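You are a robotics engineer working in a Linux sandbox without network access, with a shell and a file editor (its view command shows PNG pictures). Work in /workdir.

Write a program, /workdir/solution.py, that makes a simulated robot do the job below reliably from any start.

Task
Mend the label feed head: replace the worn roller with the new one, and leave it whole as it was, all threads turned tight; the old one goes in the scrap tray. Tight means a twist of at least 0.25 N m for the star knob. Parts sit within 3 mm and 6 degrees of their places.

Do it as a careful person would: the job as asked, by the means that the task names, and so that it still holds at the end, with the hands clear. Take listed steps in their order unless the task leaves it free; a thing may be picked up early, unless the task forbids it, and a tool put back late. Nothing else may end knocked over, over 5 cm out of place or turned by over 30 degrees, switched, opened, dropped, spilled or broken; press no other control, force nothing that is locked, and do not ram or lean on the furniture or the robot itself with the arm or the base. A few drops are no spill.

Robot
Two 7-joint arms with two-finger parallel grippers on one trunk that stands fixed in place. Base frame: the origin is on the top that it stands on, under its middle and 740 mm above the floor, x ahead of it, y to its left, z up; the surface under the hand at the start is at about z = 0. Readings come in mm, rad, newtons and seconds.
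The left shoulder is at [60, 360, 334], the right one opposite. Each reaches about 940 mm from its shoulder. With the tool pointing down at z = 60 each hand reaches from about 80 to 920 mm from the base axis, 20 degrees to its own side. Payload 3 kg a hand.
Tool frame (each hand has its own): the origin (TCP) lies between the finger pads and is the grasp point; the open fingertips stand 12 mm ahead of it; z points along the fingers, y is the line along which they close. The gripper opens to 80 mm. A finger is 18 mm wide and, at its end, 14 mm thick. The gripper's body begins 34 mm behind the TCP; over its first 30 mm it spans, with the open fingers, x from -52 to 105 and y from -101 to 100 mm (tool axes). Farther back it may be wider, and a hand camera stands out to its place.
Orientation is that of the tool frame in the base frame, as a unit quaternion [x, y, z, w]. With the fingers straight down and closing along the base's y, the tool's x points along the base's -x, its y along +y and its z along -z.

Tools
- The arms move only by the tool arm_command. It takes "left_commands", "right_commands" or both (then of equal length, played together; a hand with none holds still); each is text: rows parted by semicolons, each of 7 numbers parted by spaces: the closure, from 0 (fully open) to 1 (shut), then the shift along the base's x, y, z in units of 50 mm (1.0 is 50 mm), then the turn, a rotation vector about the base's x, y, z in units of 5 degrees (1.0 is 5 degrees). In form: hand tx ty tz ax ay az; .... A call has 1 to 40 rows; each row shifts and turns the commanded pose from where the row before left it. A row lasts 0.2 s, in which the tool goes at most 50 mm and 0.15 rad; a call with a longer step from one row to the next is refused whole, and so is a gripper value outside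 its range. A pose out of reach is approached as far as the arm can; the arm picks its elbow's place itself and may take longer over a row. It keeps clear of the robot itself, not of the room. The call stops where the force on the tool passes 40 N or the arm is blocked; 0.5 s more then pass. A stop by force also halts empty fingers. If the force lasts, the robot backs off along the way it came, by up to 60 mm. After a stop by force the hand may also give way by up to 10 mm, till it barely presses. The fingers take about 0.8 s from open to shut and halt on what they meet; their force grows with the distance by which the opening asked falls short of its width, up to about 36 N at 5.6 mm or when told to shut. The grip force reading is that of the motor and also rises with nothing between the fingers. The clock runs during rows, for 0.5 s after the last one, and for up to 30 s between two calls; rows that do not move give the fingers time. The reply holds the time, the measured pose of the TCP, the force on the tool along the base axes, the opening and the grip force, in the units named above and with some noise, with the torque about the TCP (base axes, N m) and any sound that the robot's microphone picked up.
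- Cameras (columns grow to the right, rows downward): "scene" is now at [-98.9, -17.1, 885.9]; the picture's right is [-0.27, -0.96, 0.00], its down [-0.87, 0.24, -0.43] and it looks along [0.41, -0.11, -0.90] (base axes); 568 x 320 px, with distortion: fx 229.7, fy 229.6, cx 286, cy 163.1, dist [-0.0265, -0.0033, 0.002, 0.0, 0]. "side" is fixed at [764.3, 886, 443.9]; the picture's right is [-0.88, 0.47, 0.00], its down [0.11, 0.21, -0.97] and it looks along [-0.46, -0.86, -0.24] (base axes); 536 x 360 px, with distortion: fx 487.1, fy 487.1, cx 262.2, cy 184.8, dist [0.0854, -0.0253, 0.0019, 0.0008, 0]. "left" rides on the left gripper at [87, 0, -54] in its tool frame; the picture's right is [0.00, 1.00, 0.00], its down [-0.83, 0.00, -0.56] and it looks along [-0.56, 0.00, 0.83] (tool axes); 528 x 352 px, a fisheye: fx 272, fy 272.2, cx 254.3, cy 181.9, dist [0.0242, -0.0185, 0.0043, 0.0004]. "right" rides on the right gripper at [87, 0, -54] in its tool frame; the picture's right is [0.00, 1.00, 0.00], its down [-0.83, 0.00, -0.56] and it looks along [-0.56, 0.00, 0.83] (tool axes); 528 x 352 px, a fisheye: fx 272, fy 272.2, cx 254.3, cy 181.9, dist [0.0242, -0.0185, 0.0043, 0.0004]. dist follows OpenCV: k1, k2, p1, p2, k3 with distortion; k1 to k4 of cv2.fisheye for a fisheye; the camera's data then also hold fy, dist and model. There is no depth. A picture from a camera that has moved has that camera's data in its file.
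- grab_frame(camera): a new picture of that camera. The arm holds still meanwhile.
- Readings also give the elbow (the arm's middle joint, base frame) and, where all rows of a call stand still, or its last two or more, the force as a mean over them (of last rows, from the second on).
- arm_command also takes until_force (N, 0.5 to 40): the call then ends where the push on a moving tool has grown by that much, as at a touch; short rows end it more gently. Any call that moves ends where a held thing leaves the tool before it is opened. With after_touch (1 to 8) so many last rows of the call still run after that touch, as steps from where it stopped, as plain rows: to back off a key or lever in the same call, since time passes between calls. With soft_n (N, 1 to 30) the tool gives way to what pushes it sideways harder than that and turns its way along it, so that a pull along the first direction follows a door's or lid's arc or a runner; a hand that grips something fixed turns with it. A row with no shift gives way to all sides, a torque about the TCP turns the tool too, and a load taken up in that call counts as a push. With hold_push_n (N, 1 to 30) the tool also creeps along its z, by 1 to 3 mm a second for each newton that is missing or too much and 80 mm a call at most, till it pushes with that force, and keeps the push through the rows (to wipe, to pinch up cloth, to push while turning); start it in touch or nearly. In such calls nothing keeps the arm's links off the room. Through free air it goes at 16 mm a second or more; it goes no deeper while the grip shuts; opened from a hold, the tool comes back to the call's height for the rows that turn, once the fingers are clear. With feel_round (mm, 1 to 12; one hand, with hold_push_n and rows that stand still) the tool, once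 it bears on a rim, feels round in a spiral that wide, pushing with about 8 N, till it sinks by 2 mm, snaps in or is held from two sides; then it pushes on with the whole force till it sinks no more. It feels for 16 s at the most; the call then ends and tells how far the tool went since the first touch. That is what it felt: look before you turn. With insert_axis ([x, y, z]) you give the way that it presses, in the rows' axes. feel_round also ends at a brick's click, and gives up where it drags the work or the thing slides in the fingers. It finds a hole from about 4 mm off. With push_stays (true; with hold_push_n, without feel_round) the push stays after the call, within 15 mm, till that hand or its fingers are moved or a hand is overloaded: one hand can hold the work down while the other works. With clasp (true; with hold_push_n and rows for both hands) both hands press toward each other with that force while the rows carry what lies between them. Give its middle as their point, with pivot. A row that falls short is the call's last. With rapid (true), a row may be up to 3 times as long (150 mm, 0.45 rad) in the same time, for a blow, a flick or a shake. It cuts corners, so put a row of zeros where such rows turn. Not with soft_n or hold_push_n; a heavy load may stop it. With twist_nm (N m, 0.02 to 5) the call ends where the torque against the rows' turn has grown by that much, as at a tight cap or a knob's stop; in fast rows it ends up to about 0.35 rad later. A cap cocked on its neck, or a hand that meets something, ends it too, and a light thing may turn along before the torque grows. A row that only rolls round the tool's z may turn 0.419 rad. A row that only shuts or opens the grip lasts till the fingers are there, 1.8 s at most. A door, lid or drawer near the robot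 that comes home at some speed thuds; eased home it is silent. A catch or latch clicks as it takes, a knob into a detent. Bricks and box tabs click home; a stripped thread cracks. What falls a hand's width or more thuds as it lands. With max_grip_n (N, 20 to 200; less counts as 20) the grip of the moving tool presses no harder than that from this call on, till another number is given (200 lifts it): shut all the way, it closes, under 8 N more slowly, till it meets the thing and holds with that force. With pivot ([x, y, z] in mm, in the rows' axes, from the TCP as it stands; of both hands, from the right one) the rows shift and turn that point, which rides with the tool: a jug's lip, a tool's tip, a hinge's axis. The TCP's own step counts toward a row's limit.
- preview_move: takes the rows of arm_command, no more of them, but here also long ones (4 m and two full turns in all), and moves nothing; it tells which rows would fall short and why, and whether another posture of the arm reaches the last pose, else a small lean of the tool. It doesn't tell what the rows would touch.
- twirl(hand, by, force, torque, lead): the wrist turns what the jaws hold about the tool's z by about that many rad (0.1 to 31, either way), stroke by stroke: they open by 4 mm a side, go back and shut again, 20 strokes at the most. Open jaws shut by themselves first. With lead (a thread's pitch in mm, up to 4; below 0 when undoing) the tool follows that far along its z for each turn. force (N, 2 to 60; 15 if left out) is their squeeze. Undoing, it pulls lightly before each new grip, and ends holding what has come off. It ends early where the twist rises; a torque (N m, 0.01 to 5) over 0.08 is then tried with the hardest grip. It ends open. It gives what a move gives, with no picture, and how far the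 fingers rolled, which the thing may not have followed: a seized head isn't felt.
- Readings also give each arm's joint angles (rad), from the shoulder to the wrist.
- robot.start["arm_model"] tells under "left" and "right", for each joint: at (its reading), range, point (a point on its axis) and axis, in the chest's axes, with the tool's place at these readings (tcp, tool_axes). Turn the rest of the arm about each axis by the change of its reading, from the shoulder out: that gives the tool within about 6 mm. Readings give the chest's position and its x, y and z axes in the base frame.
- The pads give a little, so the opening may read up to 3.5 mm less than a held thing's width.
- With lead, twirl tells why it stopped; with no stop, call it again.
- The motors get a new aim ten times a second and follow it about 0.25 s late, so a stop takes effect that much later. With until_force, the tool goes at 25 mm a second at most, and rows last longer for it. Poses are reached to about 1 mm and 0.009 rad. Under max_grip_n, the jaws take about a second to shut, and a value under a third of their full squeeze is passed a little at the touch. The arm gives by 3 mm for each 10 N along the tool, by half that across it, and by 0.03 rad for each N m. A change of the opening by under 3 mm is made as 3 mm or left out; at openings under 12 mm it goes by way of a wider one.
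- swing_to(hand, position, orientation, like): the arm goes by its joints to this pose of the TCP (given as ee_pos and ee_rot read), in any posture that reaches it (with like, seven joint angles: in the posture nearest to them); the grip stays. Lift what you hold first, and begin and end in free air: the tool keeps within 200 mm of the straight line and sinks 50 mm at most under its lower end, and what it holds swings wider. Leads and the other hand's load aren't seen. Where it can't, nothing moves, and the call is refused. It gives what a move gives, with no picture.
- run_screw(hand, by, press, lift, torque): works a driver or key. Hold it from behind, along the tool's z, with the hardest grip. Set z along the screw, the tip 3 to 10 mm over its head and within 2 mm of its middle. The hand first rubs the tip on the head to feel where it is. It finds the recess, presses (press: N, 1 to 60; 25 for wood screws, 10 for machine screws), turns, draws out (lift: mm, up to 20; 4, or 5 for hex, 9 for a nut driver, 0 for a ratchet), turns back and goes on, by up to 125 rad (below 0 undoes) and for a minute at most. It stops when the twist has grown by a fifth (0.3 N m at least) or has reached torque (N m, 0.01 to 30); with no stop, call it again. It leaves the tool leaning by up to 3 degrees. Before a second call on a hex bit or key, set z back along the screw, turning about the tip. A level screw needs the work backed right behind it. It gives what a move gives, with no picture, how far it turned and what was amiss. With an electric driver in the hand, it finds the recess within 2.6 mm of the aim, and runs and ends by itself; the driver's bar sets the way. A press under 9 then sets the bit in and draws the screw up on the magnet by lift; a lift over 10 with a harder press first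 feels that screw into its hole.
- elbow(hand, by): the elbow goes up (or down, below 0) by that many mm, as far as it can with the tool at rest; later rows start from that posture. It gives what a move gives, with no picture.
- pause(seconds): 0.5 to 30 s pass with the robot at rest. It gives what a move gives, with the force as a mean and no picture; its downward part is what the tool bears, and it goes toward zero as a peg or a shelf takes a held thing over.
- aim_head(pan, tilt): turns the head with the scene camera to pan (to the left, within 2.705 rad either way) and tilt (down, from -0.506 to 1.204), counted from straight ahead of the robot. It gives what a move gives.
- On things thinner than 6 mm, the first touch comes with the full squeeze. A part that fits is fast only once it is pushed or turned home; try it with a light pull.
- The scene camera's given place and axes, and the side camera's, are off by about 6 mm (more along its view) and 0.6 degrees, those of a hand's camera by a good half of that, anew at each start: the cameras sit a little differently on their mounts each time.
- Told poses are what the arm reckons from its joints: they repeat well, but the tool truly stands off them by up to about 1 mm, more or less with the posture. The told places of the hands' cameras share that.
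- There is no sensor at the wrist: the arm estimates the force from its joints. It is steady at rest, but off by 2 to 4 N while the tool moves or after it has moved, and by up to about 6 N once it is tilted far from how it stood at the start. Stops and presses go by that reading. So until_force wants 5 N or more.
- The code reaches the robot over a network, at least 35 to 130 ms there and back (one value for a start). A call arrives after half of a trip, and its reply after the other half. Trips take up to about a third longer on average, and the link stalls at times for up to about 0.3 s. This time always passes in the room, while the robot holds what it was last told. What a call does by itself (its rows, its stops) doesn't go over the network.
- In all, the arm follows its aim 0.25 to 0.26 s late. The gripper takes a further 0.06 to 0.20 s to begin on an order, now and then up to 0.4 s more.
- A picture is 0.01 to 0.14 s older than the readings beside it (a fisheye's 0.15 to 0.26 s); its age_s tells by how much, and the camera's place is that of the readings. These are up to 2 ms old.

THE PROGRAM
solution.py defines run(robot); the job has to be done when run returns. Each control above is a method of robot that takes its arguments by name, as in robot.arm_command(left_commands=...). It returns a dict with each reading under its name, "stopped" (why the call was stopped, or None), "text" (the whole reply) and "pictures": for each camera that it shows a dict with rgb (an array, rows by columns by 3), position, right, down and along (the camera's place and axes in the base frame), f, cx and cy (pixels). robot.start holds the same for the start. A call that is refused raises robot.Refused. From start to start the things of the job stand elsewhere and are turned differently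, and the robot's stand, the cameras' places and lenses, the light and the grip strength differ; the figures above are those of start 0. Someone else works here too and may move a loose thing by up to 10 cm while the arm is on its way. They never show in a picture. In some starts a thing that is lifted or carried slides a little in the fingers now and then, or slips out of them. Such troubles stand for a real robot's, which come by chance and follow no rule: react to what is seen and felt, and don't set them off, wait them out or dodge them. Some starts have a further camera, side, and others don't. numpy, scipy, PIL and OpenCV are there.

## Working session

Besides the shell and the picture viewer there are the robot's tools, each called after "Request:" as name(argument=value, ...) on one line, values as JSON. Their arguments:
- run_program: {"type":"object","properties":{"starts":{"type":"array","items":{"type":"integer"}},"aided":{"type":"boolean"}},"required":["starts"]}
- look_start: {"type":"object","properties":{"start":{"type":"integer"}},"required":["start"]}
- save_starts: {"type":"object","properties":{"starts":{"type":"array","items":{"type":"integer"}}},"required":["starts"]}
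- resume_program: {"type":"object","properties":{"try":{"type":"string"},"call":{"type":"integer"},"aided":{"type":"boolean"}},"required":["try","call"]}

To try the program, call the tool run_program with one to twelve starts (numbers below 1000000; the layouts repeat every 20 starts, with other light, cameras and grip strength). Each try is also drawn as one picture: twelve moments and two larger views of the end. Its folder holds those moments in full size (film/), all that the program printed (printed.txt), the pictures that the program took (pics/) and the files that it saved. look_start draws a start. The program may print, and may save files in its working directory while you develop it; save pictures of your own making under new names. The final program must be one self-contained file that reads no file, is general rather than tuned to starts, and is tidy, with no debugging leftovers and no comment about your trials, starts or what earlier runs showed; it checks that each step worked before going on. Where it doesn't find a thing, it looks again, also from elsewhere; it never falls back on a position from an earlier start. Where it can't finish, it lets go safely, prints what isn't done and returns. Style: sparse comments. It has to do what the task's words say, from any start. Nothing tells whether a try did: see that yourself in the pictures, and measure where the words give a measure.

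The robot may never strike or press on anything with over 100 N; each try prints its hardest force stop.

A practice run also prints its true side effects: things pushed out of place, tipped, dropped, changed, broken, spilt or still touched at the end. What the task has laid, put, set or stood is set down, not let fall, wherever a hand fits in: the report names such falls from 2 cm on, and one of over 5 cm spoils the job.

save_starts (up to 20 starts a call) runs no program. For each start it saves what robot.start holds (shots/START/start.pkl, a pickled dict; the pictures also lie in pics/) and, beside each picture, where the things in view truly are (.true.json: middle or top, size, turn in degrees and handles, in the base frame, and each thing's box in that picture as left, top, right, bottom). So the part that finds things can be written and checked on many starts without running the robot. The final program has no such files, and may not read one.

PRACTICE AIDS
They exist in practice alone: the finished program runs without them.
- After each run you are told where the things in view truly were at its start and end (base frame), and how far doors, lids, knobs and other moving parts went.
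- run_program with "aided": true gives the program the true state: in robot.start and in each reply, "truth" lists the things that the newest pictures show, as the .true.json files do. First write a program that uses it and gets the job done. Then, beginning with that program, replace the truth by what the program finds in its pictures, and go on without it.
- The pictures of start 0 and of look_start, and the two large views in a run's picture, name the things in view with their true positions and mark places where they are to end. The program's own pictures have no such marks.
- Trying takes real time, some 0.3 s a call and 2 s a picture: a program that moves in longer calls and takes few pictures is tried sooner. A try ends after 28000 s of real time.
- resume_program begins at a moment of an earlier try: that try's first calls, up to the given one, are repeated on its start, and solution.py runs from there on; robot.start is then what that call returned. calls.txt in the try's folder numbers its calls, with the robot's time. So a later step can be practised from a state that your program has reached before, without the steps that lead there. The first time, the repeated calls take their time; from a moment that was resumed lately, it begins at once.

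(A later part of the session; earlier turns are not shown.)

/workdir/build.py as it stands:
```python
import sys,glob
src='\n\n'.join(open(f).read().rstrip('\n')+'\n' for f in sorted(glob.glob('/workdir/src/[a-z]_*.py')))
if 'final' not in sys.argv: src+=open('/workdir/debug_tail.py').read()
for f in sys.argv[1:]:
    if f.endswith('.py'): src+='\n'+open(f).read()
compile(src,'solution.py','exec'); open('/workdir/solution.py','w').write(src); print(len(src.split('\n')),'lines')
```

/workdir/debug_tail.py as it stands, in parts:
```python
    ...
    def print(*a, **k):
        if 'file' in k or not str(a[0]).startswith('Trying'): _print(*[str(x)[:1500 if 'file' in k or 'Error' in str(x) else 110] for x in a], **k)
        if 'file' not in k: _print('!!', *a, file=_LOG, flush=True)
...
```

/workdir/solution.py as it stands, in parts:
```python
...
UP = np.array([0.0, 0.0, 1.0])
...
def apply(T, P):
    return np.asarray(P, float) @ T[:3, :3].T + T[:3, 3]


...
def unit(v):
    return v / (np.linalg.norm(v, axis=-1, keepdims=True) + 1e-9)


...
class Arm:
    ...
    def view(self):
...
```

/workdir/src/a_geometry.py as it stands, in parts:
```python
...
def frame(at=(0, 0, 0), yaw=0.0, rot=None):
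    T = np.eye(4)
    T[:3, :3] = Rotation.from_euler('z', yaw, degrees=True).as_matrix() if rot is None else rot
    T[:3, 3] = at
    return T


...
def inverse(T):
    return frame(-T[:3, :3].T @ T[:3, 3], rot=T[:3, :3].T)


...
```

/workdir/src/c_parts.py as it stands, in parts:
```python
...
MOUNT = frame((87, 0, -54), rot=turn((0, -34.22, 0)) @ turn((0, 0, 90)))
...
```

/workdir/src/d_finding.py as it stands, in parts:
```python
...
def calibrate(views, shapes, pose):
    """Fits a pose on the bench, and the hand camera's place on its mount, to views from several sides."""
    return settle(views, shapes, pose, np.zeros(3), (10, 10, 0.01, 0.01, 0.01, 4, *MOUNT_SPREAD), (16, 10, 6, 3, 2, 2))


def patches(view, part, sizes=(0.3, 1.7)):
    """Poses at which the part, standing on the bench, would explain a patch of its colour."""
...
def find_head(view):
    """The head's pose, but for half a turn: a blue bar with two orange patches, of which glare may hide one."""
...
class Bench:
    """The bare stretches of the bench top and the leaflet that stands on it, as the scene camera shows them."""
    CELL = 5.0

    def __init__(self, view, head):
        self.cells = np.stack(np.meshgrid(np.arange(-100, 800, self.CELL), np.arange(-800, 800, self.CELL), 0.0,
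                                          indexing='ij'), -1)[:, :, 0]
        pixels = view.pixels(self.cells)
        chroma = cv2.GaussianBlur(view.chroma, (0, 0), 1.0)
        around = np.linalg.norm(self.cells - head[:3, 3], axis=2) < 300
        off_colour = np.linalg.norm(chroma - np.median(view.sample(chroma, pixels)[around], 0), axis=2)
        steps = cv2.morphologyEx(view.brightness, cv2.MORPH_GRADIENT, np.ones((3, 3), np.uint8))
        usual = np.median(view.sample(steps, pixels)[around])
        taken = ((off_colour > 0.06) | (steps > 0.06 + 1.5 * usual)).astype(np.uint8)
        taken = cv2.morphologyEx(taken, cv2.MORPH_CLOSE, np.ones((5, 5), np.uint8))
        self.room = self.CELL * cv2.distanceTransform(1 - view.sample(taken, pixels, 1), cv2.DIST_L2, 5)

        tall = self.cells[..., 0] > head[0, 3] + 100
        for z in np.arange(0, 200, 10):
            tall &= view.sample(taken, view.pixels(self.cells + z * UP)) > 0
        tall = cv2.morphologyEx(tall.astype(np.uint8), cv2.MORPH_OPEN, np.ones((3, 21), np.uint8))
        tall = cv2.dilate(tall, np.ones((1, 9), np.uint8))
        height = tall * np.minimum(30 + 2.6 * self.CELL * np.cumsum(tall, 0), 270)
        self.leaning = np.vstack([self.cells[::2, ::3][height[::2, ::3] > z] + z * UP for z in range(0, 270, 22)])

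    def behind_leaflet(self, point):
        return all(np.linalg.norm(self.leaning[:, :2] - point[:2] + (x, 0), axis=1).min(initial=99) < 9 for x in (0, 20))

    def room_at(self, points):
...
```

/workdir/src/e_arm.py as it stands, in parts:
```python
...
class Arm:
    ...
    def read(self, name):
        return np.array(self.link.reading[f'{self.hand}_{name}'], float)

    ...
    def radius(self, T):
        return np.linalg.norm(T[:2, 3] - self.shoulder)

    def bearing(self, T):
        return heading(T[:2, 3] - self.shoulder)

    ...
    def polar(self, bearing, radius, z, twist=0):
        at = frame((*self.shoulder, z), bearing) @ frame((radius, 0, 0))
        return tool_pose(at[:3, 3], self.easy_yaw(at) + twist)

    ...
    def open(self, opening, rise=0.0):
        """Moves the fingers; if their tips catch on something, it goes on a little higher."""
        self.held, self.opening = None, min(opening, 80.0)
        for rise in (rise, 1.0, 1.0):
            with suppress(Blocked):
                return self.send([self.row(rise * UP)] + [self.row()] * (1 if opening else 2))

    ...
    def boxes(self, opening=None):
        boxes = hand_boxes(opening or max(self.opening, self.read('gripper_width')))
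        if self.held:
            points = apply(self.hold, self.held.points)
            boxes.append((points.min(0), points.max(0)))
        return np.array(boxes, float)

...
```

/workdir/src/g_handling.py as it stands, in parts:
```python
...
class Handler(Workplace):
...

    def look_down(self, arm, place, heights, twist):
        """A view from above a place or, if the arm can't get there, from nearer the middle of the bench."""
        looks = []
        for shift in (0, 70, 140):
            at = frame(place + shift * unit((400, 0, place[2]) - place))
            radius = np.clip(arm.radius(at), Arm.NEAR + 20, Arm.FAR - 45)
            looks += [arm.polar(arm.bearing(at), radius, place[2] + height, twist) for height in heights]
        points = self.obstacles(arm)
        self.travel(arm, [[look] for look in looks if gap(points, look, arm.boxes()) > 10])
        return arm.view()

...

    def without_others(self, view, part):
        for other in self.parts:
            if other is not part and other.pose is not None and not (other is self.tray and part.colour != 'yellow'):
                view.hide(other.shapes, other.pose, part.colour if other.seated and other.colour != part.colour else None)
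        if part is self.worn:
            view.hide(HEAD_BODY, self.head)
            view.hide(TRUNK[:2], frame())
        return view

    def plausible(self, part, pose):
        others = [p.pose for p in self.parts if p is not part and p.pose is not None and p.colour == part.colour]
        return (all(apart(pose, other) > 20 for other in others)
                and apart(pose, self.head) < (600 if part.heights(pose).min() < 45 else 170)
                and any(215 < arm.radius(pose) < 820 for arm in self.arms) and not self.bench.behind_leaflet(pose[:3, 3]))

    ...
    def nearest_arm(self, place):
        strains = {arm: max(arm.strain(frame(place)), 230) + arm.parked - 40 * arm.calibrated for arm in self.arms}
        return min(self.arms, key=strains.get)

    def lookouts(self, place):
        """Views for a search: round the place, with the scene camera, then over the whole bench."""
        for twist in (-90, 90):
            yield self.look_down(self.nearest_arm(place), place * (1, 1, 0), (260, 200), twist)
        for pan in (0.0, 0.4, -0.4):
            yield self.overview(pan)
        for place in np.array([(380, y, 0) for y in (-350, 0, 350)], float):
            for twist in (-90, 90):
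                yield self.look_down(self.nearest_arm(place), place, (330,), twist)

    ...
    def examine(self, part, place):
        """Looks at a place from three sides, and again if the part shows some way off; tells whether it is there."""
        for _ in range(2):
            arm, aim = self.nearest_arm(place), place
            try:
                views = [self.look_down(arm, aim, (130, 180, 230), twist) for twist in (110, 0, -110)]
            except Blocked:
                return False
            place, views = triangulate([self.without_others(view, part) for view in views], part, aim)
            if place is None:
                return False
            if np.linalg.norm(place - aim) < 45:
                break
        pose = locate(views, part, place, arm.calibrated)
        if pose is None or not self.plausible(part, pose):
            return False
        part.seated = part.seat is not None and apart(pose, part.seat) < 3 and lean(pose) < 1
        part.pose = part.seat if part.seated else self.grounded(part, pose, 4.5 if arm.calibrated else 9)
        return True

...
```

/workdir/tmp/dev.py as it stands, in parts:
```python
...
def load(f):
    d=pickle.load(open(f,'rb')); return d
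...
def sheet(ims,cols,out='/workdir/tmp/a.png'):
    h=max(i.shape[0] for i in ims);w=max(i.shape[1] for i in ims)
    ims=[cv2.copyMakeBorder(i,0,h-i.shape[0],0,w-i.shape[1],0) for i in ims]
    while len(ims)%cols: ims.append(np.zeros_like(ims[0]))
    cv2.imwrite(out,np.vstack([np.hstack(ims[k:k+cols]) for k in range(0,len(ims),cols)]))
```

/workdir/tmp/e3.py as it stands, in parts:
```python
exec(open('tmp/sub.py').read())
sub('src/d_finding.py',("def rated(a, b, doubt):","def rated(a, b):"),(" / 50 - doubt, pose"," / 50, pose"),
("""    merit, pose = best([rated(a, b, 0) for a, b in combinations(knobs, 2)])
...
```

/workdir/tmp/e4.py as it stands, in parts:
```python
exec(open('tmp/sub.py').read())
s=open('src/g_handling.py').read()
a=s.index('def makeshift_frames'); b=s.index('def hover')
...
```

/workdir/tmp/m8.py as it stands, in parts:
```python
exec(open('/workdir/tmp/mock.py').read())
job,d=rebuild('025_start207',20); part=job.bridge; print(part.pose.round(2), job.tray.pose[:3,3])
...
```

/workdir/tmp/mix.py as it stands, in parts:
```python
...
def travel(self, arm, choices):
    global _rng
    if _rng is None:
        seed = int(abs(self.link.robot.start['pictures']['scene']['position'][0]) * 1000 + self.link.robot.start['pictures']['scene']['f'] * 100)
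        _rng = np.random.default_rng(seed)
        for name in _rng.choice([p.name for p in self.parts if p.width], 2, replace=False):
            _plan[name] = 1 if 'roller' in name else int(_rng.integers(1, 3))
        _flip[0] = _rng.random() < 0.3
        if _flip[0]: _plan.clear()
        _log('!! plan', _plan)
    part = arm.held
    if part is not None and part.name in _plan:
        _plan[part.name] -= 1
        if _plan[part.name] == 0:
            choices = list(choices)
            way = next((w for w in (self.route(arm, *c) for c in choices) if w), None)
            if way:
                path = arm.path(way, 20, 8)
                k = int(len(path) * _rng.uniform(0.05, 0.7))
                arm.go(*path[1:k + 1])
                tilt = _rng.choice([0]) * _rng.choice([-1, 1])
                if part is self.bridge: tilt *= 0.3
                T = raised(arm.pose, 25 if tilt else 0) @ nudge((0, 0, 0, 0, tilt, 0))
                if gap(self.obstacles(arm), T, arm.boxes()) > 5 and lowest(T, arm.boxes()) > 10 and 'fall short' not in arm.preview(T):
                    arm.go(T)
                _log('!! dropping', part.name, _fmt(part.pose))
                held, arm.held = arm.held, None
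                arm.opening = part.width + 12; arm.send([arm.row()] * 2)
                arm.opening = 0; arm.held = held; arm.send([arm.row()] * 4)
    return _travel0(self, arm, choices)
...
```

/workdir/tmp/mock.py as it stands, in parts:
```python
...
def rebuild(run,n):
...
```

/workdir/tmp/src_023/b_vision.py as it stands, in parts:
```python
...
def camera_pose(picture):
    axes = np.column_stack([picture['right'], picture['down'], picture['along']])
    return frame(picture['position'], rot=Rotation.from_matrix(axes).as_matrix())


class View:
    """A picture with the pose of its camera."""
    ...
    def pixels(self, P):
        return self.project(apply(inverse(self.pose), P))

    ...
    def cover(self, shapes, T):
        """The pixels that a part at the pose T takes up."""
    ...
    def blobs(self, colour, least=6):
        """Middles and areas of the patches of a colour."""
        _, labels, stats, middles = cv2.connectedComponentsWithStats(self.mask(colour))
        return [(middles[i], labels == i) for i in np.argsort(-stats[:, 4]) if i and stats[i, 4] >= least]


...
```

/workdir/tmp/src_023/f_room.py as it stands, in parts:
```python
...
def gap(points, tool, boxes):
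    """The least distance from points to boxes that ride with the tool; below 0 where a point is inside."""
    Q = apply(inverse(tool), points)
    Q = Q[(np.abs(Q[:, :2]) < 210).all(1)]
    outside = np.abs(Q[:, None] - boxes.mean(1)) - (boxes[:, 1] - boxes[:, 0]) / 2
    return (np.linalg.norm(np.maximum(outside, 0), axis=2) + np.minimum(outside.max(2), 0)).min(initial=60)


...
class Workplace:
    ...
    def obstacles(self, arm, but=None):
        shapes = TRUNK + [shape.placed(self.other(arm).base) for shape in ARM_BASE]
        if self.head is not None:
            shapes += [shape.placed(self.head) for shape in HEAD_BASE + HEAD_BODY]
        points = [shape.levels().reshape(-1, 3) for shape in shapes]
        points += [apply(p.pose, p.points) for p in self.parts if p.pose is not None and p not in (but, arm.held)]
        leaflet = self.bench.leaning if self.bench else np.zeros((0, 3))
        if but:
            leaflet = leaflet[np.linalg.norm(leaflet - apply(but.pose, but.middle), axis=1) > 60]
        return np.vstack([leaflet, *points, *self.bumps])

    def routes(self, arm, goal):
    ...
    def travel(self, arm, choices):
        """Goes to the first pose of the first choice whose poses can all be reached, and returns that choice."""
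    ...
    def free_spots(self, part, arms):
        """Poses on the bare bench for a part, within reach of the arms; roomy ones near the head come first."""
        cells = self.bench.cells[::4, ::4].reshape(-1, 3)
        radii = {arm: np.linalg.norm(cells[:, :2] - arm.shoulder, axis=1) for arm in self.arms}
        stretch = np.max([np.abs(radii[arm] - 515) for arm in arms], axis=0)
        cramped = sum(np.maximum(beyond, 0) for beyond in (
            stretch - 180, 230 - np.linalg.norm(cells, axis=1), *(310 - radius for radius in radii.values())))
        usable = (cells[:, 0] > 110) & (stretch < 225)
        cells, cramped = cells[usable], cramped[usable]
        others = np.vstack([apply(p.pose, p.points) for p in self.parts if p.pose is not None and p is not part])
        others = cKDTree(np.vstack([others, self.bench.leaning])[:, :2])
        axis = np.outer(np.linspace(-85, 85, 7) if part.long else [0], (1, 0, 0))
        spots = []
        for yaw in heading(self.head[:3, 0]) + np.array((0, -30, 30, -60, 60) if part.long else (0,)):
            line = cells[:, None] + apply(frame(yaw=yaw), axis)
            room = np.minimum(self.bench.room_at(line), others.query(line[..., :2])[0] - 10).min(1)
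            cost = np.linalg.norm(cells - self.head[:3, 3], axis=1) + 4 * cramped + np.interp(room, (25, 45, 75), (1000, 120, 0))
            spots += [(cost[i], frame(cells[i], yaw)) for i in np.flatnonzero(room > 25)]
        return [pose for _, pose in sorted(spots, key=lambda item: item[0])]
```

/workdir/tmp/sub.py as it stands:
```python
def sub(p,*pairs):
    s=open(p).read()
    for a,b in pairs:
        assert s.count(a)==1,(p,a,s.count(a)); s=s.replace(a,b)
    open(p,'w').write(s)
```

View /workdir/runs/026_start228/film.png

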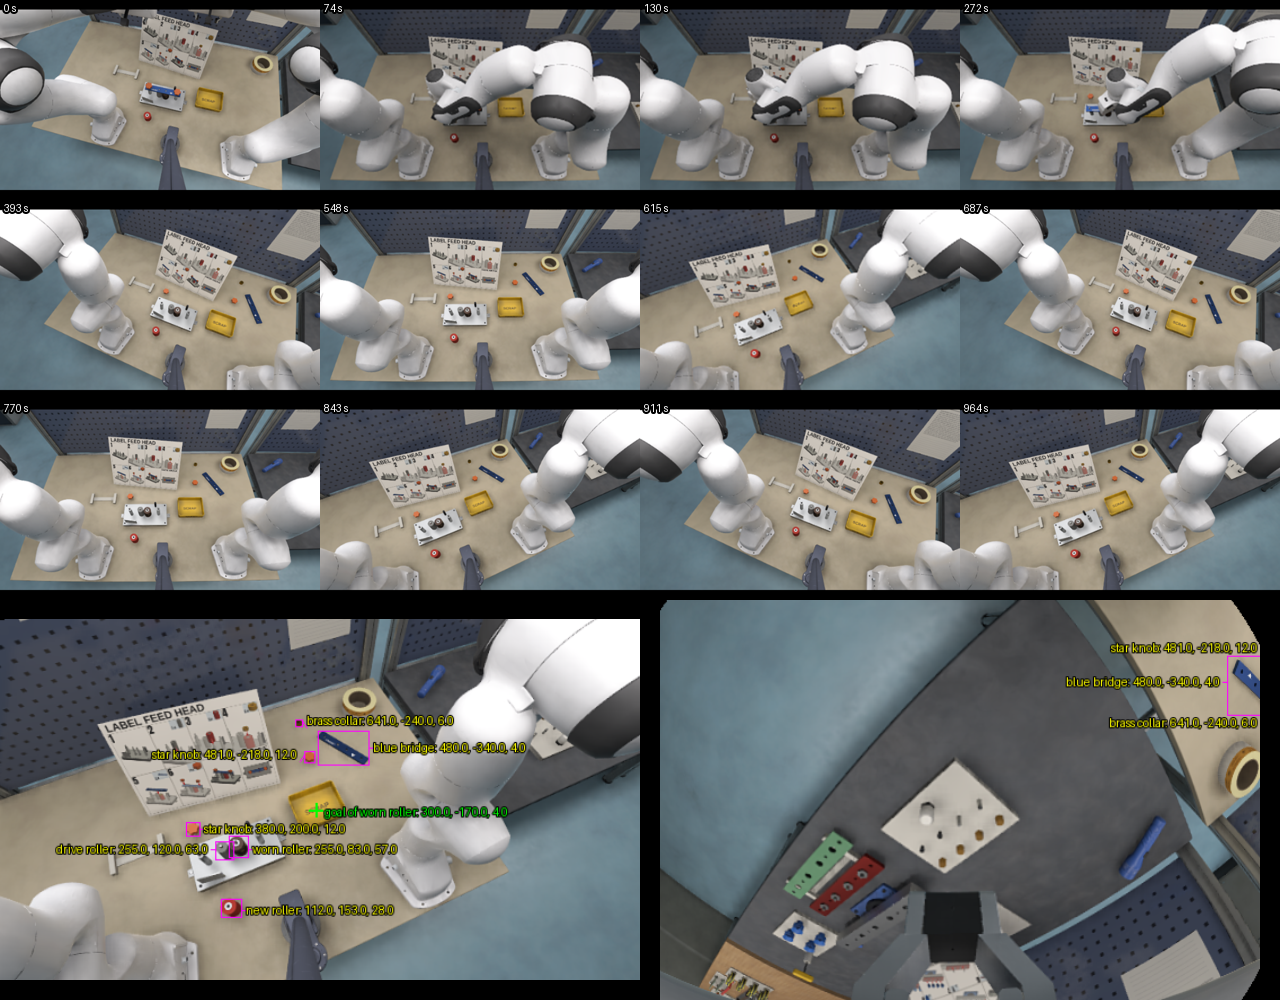

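```bash
cd /workdir && cat > tmp/m9.py <<'EOF'
exec(open('/workdir/tmp/mock.py').read())
ims=[]
for n in (24,25):
    job,d=rebuild('026_start228',n); part=job.collar; part.pose=None
    arm=job.arms[1]; pic=d['pic']; tool=frame(d['read']['right_ee_pos'],rot=(camera_pose(pic)@inverse(MOUNT))[:3,:3])
    v=View(pic,tool@d['mount']); px=v.pixels(np.array([641,-240,12.])); x,y=np.round(px).astype(int)
    print(px,[ (p.round(),m.sum()) for p,m in v.blobs('yellow',3) if np.linalg.norm(p-px)<20], v.cover(part.shapes,frame((641,-240,0))).sum())
    print([ (T[:2,3], job.plausible(part,T)) for T in patches(job.without_others(v,part),part,(0.25,3))])
    c=v.chroma[y-6:y+7:2,x-6:x+7:2]; print(np.degrees(np.arctan2(c[...,1],c[...,0])).round()); print((100*np.linalg.norm(c,axis=2)).round()); print(v.rgb[y,x-8:x+9:2].round().T)
    ims.append(pic['rgb'][...,::-1]); ims.append(cv2.resize(pic['rgb'][y-22:y+22,x-33:x+33,::-1],(528,352),interpolation=0))
sheet(ims,2)
EOF
python tmp/m9.py
```

```text
[253.   90.1] [(array([253.,  90.]), np.int64(342))] 429
[(array([ 642. , -240.1]), True), (array([ 615.2, -445.4]), np.False_)]
[[74. 76. 76. 76. 75. 76. 75.]
 [76. 76. 75. 74. 74. 75. 75.]
 [76. 74. 73. 72. 72. 75. 76.]
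 [76. 74. 72. 62. 67. 74. 76.]
 [76. 75. 74. 70. 73. 74. 76.]
 [76. 75. 75. 75. 74. 75. 76.]
 [74. 75. 75. 76. 76. 76. 76.]]
[[ 85. 100. 106. 101. 102. 105.  95.]
 [100. 102.  94.  87.  89.  99. 100.]
 [100.  90.  78.  73.  76.  89.  99.]
 [102.  86.  72.  33.  50.  81.  99.]
 [103.  92. 100.  75.  81.  86. 100.]
 [103.  94.  93.  96.  91.  93. 104.]
 [ 92. 101.  96. 103. 102. 105. 100.]]
[[112. 114. 104.  54.  43.  46.  83. 107. 107.]
 [ 87.  87.  81.  42.  36.  37.  65.  83.  82.]
 [ 31.  29.  32.  18.  25.  21.  27.  28.  25.]]
[255.9  91.4] [(array([255.,  90.]), np.int64(388))] 424
[(array([ 622.1, -429.5]), np.False_), (array([ 641.4, -239.5]), True)]
[[82. 82. 82. 83. 83. 83. 81.]
 [83. 82. 80. 80. 82. 84. 83.]
 [82. 79. 79. 78. 79. 82. 84.]
 [81. 78. 75. 70. 79. 81. 84.]
 [83. 79. 78. 79. 81. 84. 86.]
 [84. 82. 80. 80. 83. 86. 87.]
 [84. 84. 84. 84. 85. 86. 85.]]
[[ 92.  97.  96.  95.  97.  92.  83.]
 [ 95.  90.  87.  85.  85.  91.  93.]
 [ 92.  88. 123. 124.  96.  85.  91.]
 [ 89. 104. 151.  99. 126.  83.  89.]
 [ 90.  92. 152. 159. 101.  83.  86.]
 [ 91.  87.  86.  86.  82.  86.  84.]
 [ 88.  90.  90.  89.  88.  85.  73.]]
[[254. 251. 161.  45.  40. 108. 243. 255. 255.]
 [226. 219. 128.  28.  27.  84. 214. 234. 235.]
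 [ 83.  87.  43.   2.   7.  20.  91.  92. 102.]]
```

View /workdir/tmp/a.png

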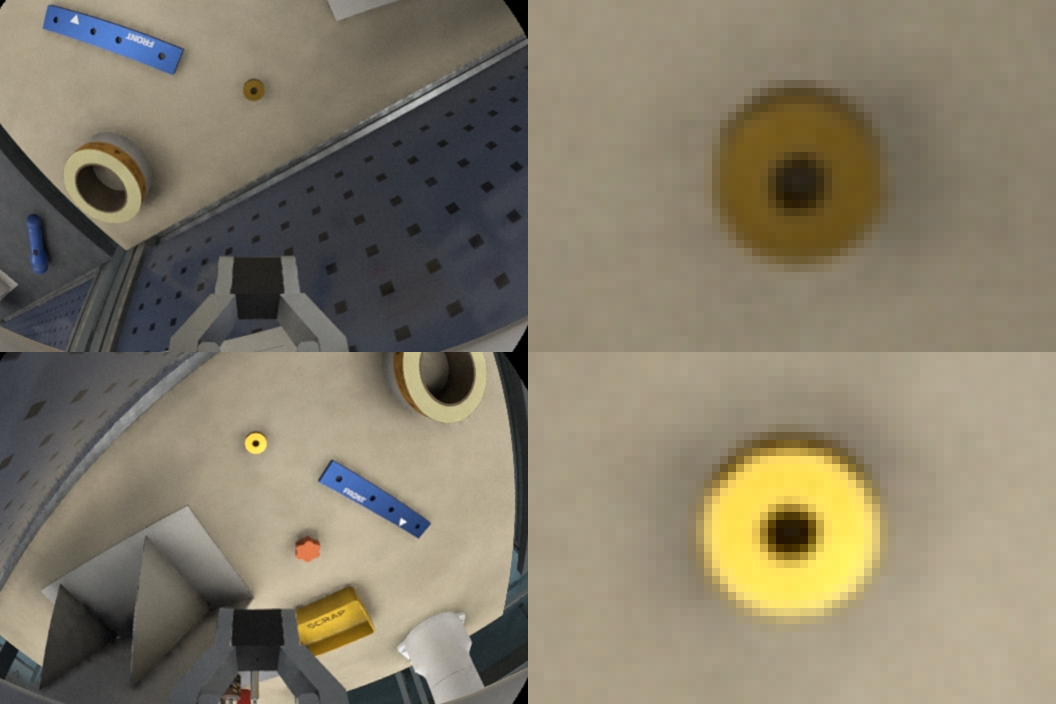

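```bash
cd /workdir && sed -n '/take_off collar t=336/,$p' runs/026_start228/log.txt | cut -c1-220 | sed -n '10,34p'; cat > tmp/m10.py <<'EOF'
exec(open('/workdir/tmp/mock.py').read())
job,d=rebuild('026_start228',24); part=job.collar; part.pose=None; arm=job.arms[1]; arm.opening=0
L=job.bench.leaning; print(L.min(0),L.max(0))
place=np.array([642,-240,6.]); print(job.bench.behind_leaflet(place), job.nearest_arm(place).hand)
pts=job.obstacles(arm)
for tw in (110,0,-110):
    print(tw,[round(gap(pts,arm.polar(arm.bearing(frame(place)),arm.radius(frame(place)),h,tw),arm.boxes()),1) for h in (136,186,236)])
im=np.clip(job.bench.room*2,0,200).astype(np.uint8); im=cv2.cvtColor(im,cv2.COLOR_GRAY2BGR)
for p in L: im[int((p[0]+100)/5),int((p[1]+800)/5)]=(0,0,255)
cv2.imwrite('tmp/a.png',np.vstack([cv2.resize(im[::-1,::-1],(1136,640),interpolation=0),cv2.resize(job.scene.rgb[...,::-1],(1136,640))]))
EOF
python tmp/m10.py
```

```text
      t=352.9 arm_c r n=10 {'until_force': 18} p=[254.0, 83.1, 132.7] w=21.6 F=[1.7, 0.5, -1.7] Mz=0.05 
  > lay_aside right right t=352.9
    measure_hold  v023 None hold [-0.   0.1  0.5] y160.1 l0.3 at [253.9  83.1 119.2] y-89.9 l0.1 | true [254.0, 83.0, 125.0] y-92.0 l0 err [-0.1  0.1  0.2] q [0.97]
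    stance right v023 [-0.  -0.   0.5] y-0.0 l0.3
      t=367.1 arm_c r n=40  p=[642.2, -239.0, 56.0] w=0.0 F=[2.8, 0.8, 0.4] Mz=0.01 ['stopped in row 38 : the held thing left the tool']
      t=368.2 pause l n=1 {'seconds': 0.5} p=[60.5, 850.0, 419.5] w=79.9 F=[-0.8, 0.1, -0.7] Mz=0.06 
!! Trying again: the collar slipped out of the fingers.
  > take_off collar t=368.2
  > search collar t=368.2
      t=373.8 arm_c r n=24  p=[642.2, -239.3, 260.0] w=0.0 F=[2.1, 0.7, -1.4] Mz=0.05 
    travel right  v023 -> [ 641.8 -239.   260. ] yaw [-33.2   0.    0. ] twist -90
      t=380.4 arm_c r n=28  p=[642.3, -238.8, 260.3] w=0.0 F=[2.4, 0.2, -1.3] Mz=0.13 
    travel right  v024 -> [ 641.8 -239.   260. ] yaw [146.8   0.    0. ] twist 90
      t=385.0 arm_c r n=19  p=[481.2, -273.0, 419.5] w=0.0 F=[3.0, 2.1, -0.3] Mz=-0.11 
    travel right  v025 -> [ 481.  -272.4  420. ] yaw [56.8  0.   0. ] twist 0
      t=387.1 swing r n=1  p=[513.8, -545.9, 419.7] w=0.0 F=[2.8, 0.3, -2.3] Mz=0.03 
      t=388.7 swing r n=1  p=[332.1, -767.6, 419.7] w=0.0 F=[3.2, 1.9, -0.7] Mz=0.07 
      t=390.5 swing r n=1  p=[59.3, -850.4, 419.7] w=0.0 F=[3.3, 1.7, 2.0] Mz=0.08 
      t=391.6 aim_h l n=1 {'pan': 0.0, 'tilt': 1.1} p=[60.3, 850.0, 419.4] w=79.9 F=[-1.1, 0.4, -0.2] Mz=0.05 
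      t=393.0 aim_h l n=1 {'pan': 0.4, 'tilt': 1.1} p=[60.3, 849.9, 419.4] w=79.9 F=[-1.0, 0.5, -0.3] Mz=0.05 
      t=394.8 aim_h l n=1 {'pan': -0.4, 'tilt': 1.1} p=[60.3, 849.9, 419.4] w=79.9 F=[-1.0, 0.4, -0.2] Mz=0.05 
      t=396.9 swing r n=1  p=[369.3, -659.0, 420.1] w=0.0 F=[3.3, 0.5, 0.0] Mz=0.13 
      t=399.1 swing r n=1  p=[489.2, -346.7, 419.7] w=0.0 F=[1.8, -0.2, -0.3] Mz=-0.06 
      t=403.4 arm_c r n=18  p=[380.7, -350.3, 330.5] w=0.0 F=[1.8, 2.5, -0.9] Mz=0.04 
    travel right  v028 -> [ 380. -350.  330.] yaw [-43.2   0.    0. ] twist -90
[ 360. -800.    0.] [790. 790. 264.]
False right
110 [np.float64(-5.2), np.float64(-2.9), np.float64(6.0)]
0 [np.float64(29.1), np.float64(29.1), np.float64(29.7)]
-110 [np.float64(3.3), np.float64(10.5), np.float64(12.1)][ WARN:0@1.004] global loadsave.cpp:1063 imwrite_ Unsupported depth image for selected encoder is fallbacked to CV_8U.
```

View /workdir/tmp/a.png

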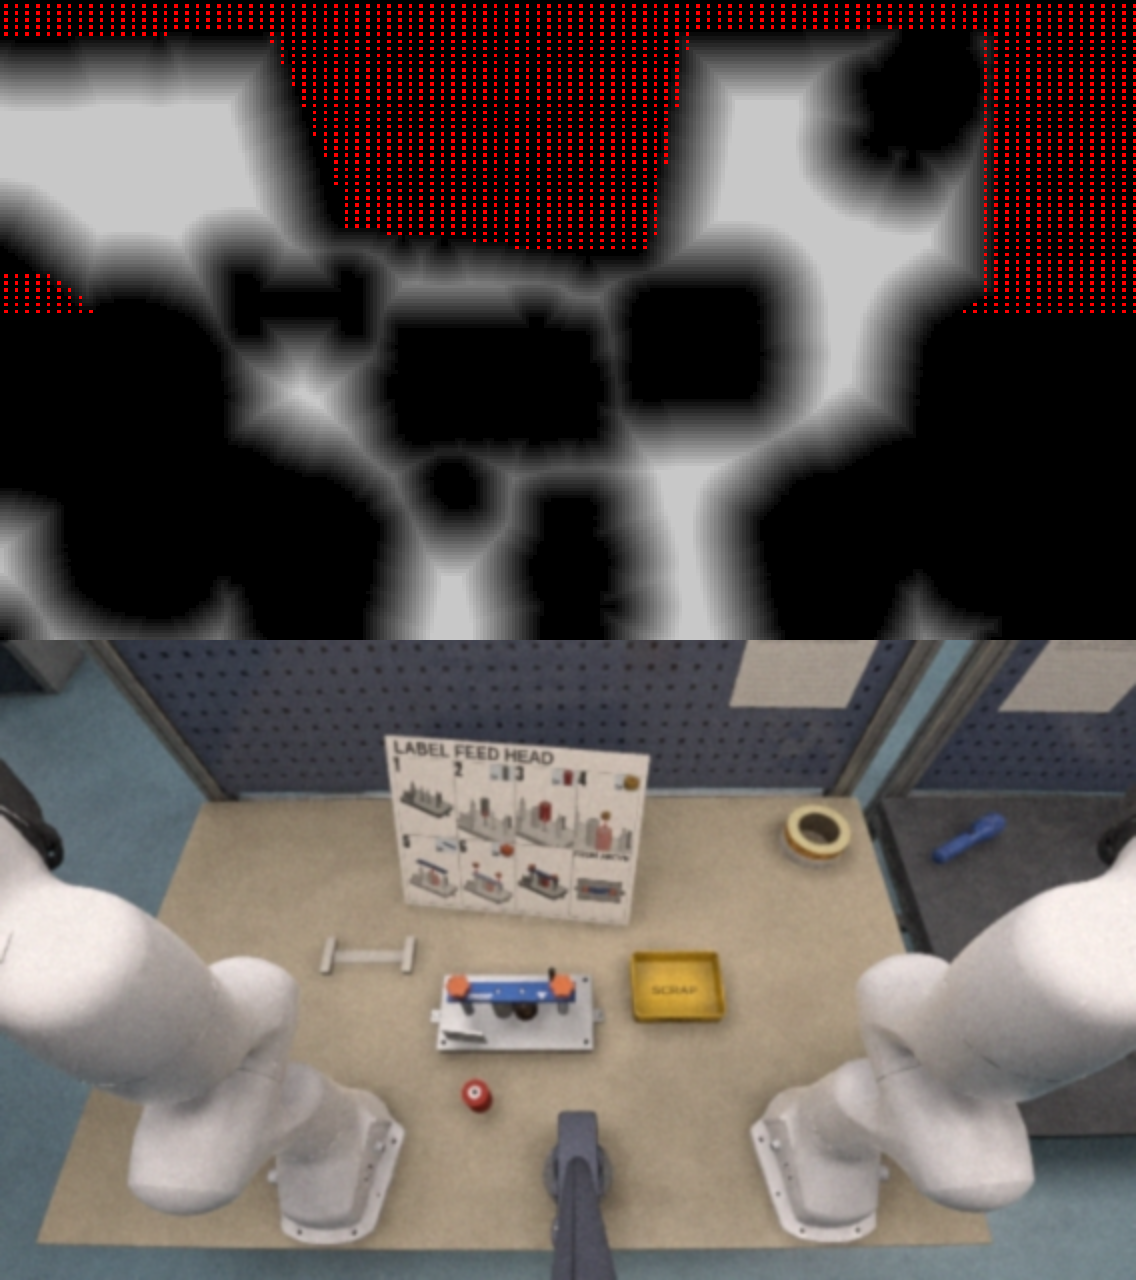

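```bash
cd /workdir && cat > tmp/h3.py <<'EOF'
exec(open('/workdir/tmp/dev.py').read())
out=load('tmp/scenes.pkl'); R={}; ims=[]
for name,pic,kn in out:
    v=View(pic,camera_pose(pic)); h=find_head(v); v.pose=frame((*(kn.mean(0)[:2]-h[:2,3]),0))@v.pose; h=frame((*kn.mean(0)[:2],0),-90)
    b=Bench(v,h); st=int(name.split('start')[1])
    m=b.room>30
    x=(b.cells[...,0]+b.room)[m]
    if st%20 not in R: ims.append(cv2.resize(pic['rgb'][...,::-1],(320,180),interpolation=cv2.INTER_AREA))
    R.setdefault(st%20,[]).append(int(x.max()))
for k in sorted(R): print(k,R[k])
sheet(ims,4)
EOF
python tmp/h3.py
```

```text
0 [750, 755, 745, 756, 745, 745]
1 [757, 735, 745, 740, 760, 750, 750]
2 [745, 765, 751, 745, 745, 760, 755, 750]
3 [745, 760, 771, 755, 755, 746]
4 [740, 746, 735, 750, 751]
5 [1011, 920, 885, 1011, 791]
6 [795, 910, 1085, 795]
7 [965, 785, 1040, 795, 870, 790, 785]
8 [756, 745, 750, 745, 745]
9 [746, 755, 747, 750, 750, 760]
10 [735, 752, 755]
11 [742, 755, 740, 747, 740, 760]
12 [801, 840, 870, 855]
13 [761, 745]
14 [752, 745]
15 [900, 870, 795, 801, 851, 930, 855]
16 [920, 790, 944, 865, 795, 791, 955]
17 [760, 751, 760, 750, 750]
18 [760, 755, 755, 750, 745, 740, 745]
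19 [755, 740, 760]
```

View /workdir/tmp/a.png

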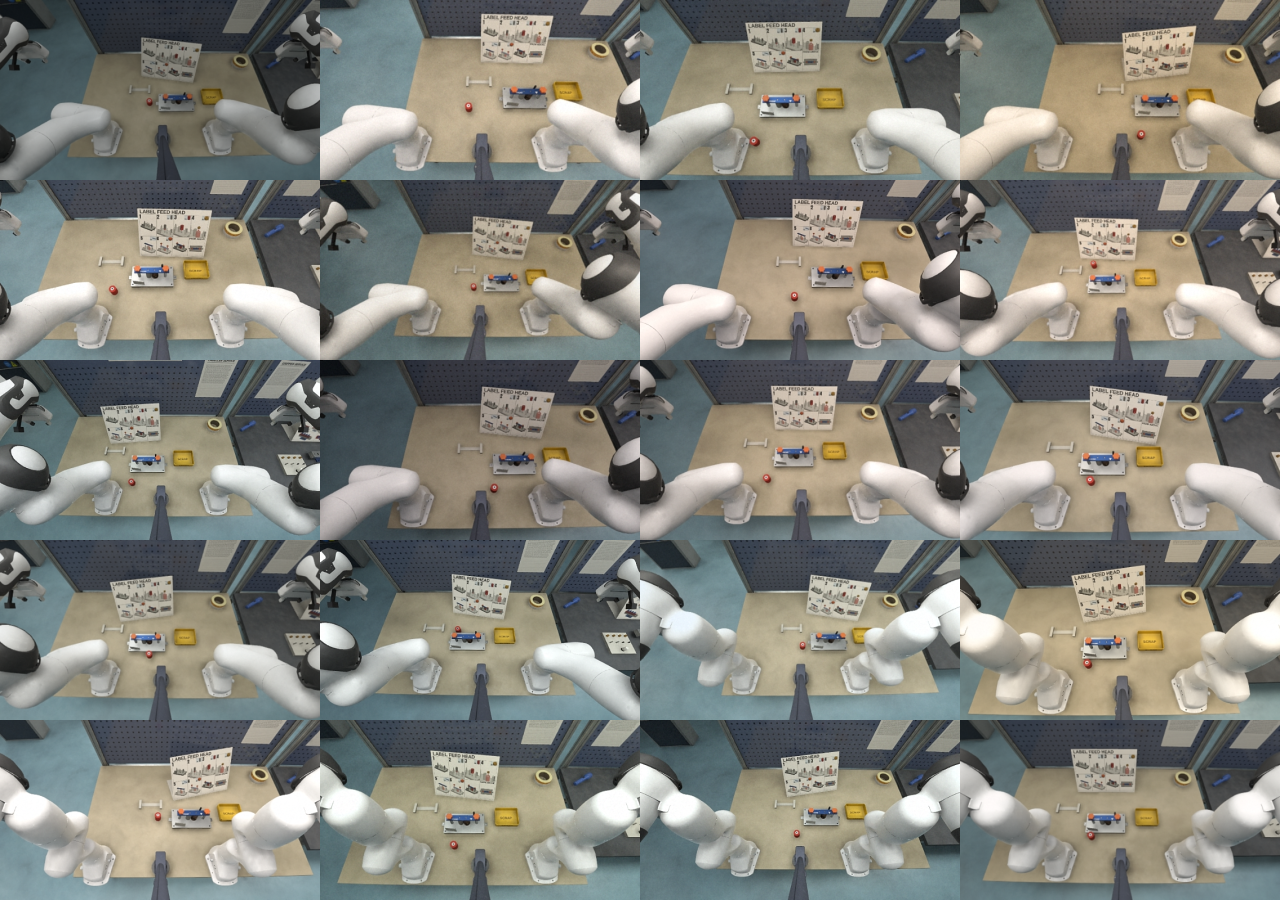

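```bash
cd /workdir && cat > tmp/e5.py <<'EOF'
exec(open('tmp/sub.py').read())
sub('src/d_finding.py',
('"""The bare stretches of the bench top and the leaflet that stands on it, as the scene camera shows them."""','"""The bare stretches of the bench, the leaflet on it and the wall behind it, as the scene camera shows them."""'),
("np.arange(-100, 800, self.CELL)","np.arange(-100, 950, self.CELL)"),
("""        tall = self.cells[..., 0] > head[0, 3] + 100
""","""        ahead = self.cells[..., 0]
        self.back = np.max(ahead + self.room, where=self.room > 30, initial=head[0, 3] + 400)
        wall = [(self.back, y, z) for y in range(-800, 800, 25) for z in range(0, 720, 30)]
        tall = (ahead > head[0, 3] + 100) & (ahead < self.back)
"""),
("""        self.leaning = np.vstack([self.cells[::2, ::3][height[::2, ::3] > z] + z * UP for z in range(0, 270, 22)])
""","""        layers = [self.cells[::2, ::3][height[::2, ::3] > z] + z * UP for z in range(0, 270, 22)]
        self.standing = np.vstack([wall, *layers])
"""),
("""    def behind_leaflet(self, point):
        return all(np.linalg.norm(self.leaning[:, :2] - point[:2] + (x, 0), axis=1).min(initial=99) < 9 for x in (0, 20))
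""","""    def hides(self, point):
        \"\"\"Whether a point lies behind the wall or the leaflet.\"\"\"
        misses = [np.linalg.norm(self.standing[:, :2] - point[:2] + (x, 0), axis=1).min() for x in (0, 20)]
        return point[0] > self.back or max(misses) < 9
"""))
sub('src/f_room.py',
("""        leaflet = self.bench.leaning if self.bench else np.zeros((0, 3))
        if but:
            leaflet = leaflet[np.linalg.norm(leaflet - apply(but.pose, but.middle), axis=1) > 60]
        return np.vstack([leaflet, *points, *self.bumps])
""","""        standing = self.bench.standing if self.bench else np.zeros((0, 3))
        if but:
            standing = standing[np.linalg.norm(standing - apply(but.pose, but.middle), axis=1) > 60]
        return np.vstack([standing, *points, *self.bumps])
"""),("[others, self.bench.leaning]","[others, self.bench.standing]"))
s=open('src/g_handling.py').read()
a=s.index('    def look_down'); b=s.index('    def without_others')
s=s[:a]+'''    def look_down(self, arm, place, heights, twists):
        """Views from above a place or, where the arm can't get there, from nearer the middle of the bench."""
        spots = [frame(place + shift * unit((400, 0, place[2]) - place)) for shift in (0, 70, 140)]
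        spots = [(arm.bearing(spot), np.clip(arm.radius(spot), Arm.NEAR + 20, Arm.FAR - 45)) for spot in spots]
        for twist in twists:
            points = self.obstacles(arm)
            looks = [arm.polar(*spot, place[2] + height, twist + more)
                     for spot, more, height in product(spots, (0, -30, 30), heights)]
            with suppress(Blocked):
                self.travel(arm, ([look] for look in looks if gap(points, look, arm.boxes()) > 10))
                yield arm.view()

    def calibrate_on(self, arm, part):
        views = list(self.look_down(arm, apply(part.pose, part.middle), (85, 140), (-80, 80)))
        if len(views) > 1:
            share, pose, correction = calibrate(views, part.shapes, part.pose)
            if share > 0.55:
                part.pose, arm.mount, arm.calibrated = pose, arm.mount @ correction, True

'''+s[b:]
open('src/g_handling.py','w').write(s)
sub('src/g_handling.py',
("self.bench.behind_leaflet(","self.bench.hides("),
("""        for twist in (-90, 90):
            yield self.look_down(self.nearest_arm(place), place * (1, 1, 0), (260, 200), twist)
""","""        yield from self.look_down(self.nearest_arm(place), place * (1, 1, 0), (260, 200), (-90, 90))
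"""),
("""            for twist in (-90, 90):
                yield self.look_down(self.nearest_arm(place), place, (330,), twist)
""","""            yield from self.look_down(self.nearest_arm(place), place, (330,), (-90, 90))
"""),
("""            try:
                views = [self.look_down(arm, aim, (130, 180, 230), twist) for twist in (110, 0, -110)]
            except Blocked:
                return False
""","""            views = self.look_down(arm, aim, (130, 180, 230), (110, 0, -110))
"""))
EOF
python tmp/e5.py && python build.py && grep -n 'leaning\|look_down\|behind_leaflet' solution.py | cut -c1-140; sed -i 's/R.setdefault(st%20,\[\]).append(int(x.max()))/R.setdefault(st%20,[]).append((int(b.back),len(b.standing)\/\/1000))/' tmp/h3.py; python tmp/h3.py | cut -c1-150; sed -i 's/bench.leaning/bench.standing/;s/behind_leaflet/hides/' tmp/m10.py; python tmp/m10.py 2>&1 | head -5
```

```text
1630 lines
1001:    def look_down(self, arm, place, heights, twists):
1014:        views = list(self.look_down(arm, apply(part.pose, part.middle), (85, 140), (-80, 80)))
1066:        yield from self.look_down(self.nearest_arm(place), place * (1, 1, 0), (260, 200), (-90, 90))
1070:            yield from self.look_down(self.nearest_arm(place), place, (330,), (-90, 90))
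1088:            views = self.look_down(arm, aim, (130, 180, 230), (110, 0, -110))
0 [(750, 20), (755, 22), (745, 21), (756, 22), (745, 21), (745, 21)]
1 [(757, 23), (735, 23), (745, 23), (740, 22), (760, 23), (750, 22), (750, 22)]
2 [(745, 22), (765, 24), (751, 24), (745, 23), (745, 23), (760, 23), (755, 24), (750, 23)]
3 [(745, 20), (760, 22), (771, 23), (755, 22), (755, 22), (746, 21)]
4 [(740, 18), (746, 19), (735, 18), (750, 19), (751, 20)]
5 [(810, 21), (810, 22), (805, 22), (812, 22), (791, 21)]
6 [(795, 22), (800, 22), (810, 22), (795, 23)]
7 [(805, 22), (785, 24), (810, 21), (795, 23), (800, 24), (790, 22), (785, 24)]
8 [(756, 20), (745, 19), (750, 19), (745, 20), (745, 20)]
9 [(746, 19), (755, 19), (747, 19), (750, 19), (750, 19), (760, 20)]
10 [(735, 20), (752, 22), (755, 20)]
11 [(742, 22), (755, 24), (740, 22), (747, 23), (740, 22), (760, 23)]
12 [(800, 20), (800, 20), (802, 20), (805, 18)]
13 [(761, 22), (745, 21)]
14 [(752, 19), (745, 19)]
15 [(805, 21), (800, 20), (795, 20), (800, 21), (800, 20), (810, 21), (800, 20)]
16 [(805, 22), (790, 21), (800, 21), (800, 21), (795, 21), (791, 21), (810, 21)]
17 [(760, 18), (751, 18), (760, 17), (750, 17), (750, 17)]
18 [(760, 17), (755, 19), (755, 19), (750, 17), (745, 18), (740, 19), (745, 18)]
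19 [(755, 19), (740, 18), (760, 20)]
[ WARN:0@0.961] global loadsave.cpp:1063 imwrite_ Unsupported depth image for selected encoder is fallbacked to CV_8U.
[ 360. -800.    0.] [762. 790. 690.]
False right
110 [np.float64(-5.2), np.float64(-2.9), np.float64(6.0)]
0 [np.float64(17.5), np.float64(17.5), np.float64(17.5)]
```

```bash
cd /workdir && sed -i 's/_flip\[0\] = _rng.random() < 0.3/_flip[0] = _rng.random() < 0.1/; s/if p.width\], 2, replace=False/if p.width], 3, replace=False/; s/_rng.uniform(0.05, 0.7)/_rng.uniform(0.05, 0.9)/' tmp/mix.py && python build.py tmp/mix.py && rm -rf tmp/src_027 && cp -r src tmp/src_027
```

```text
1680 lines
```

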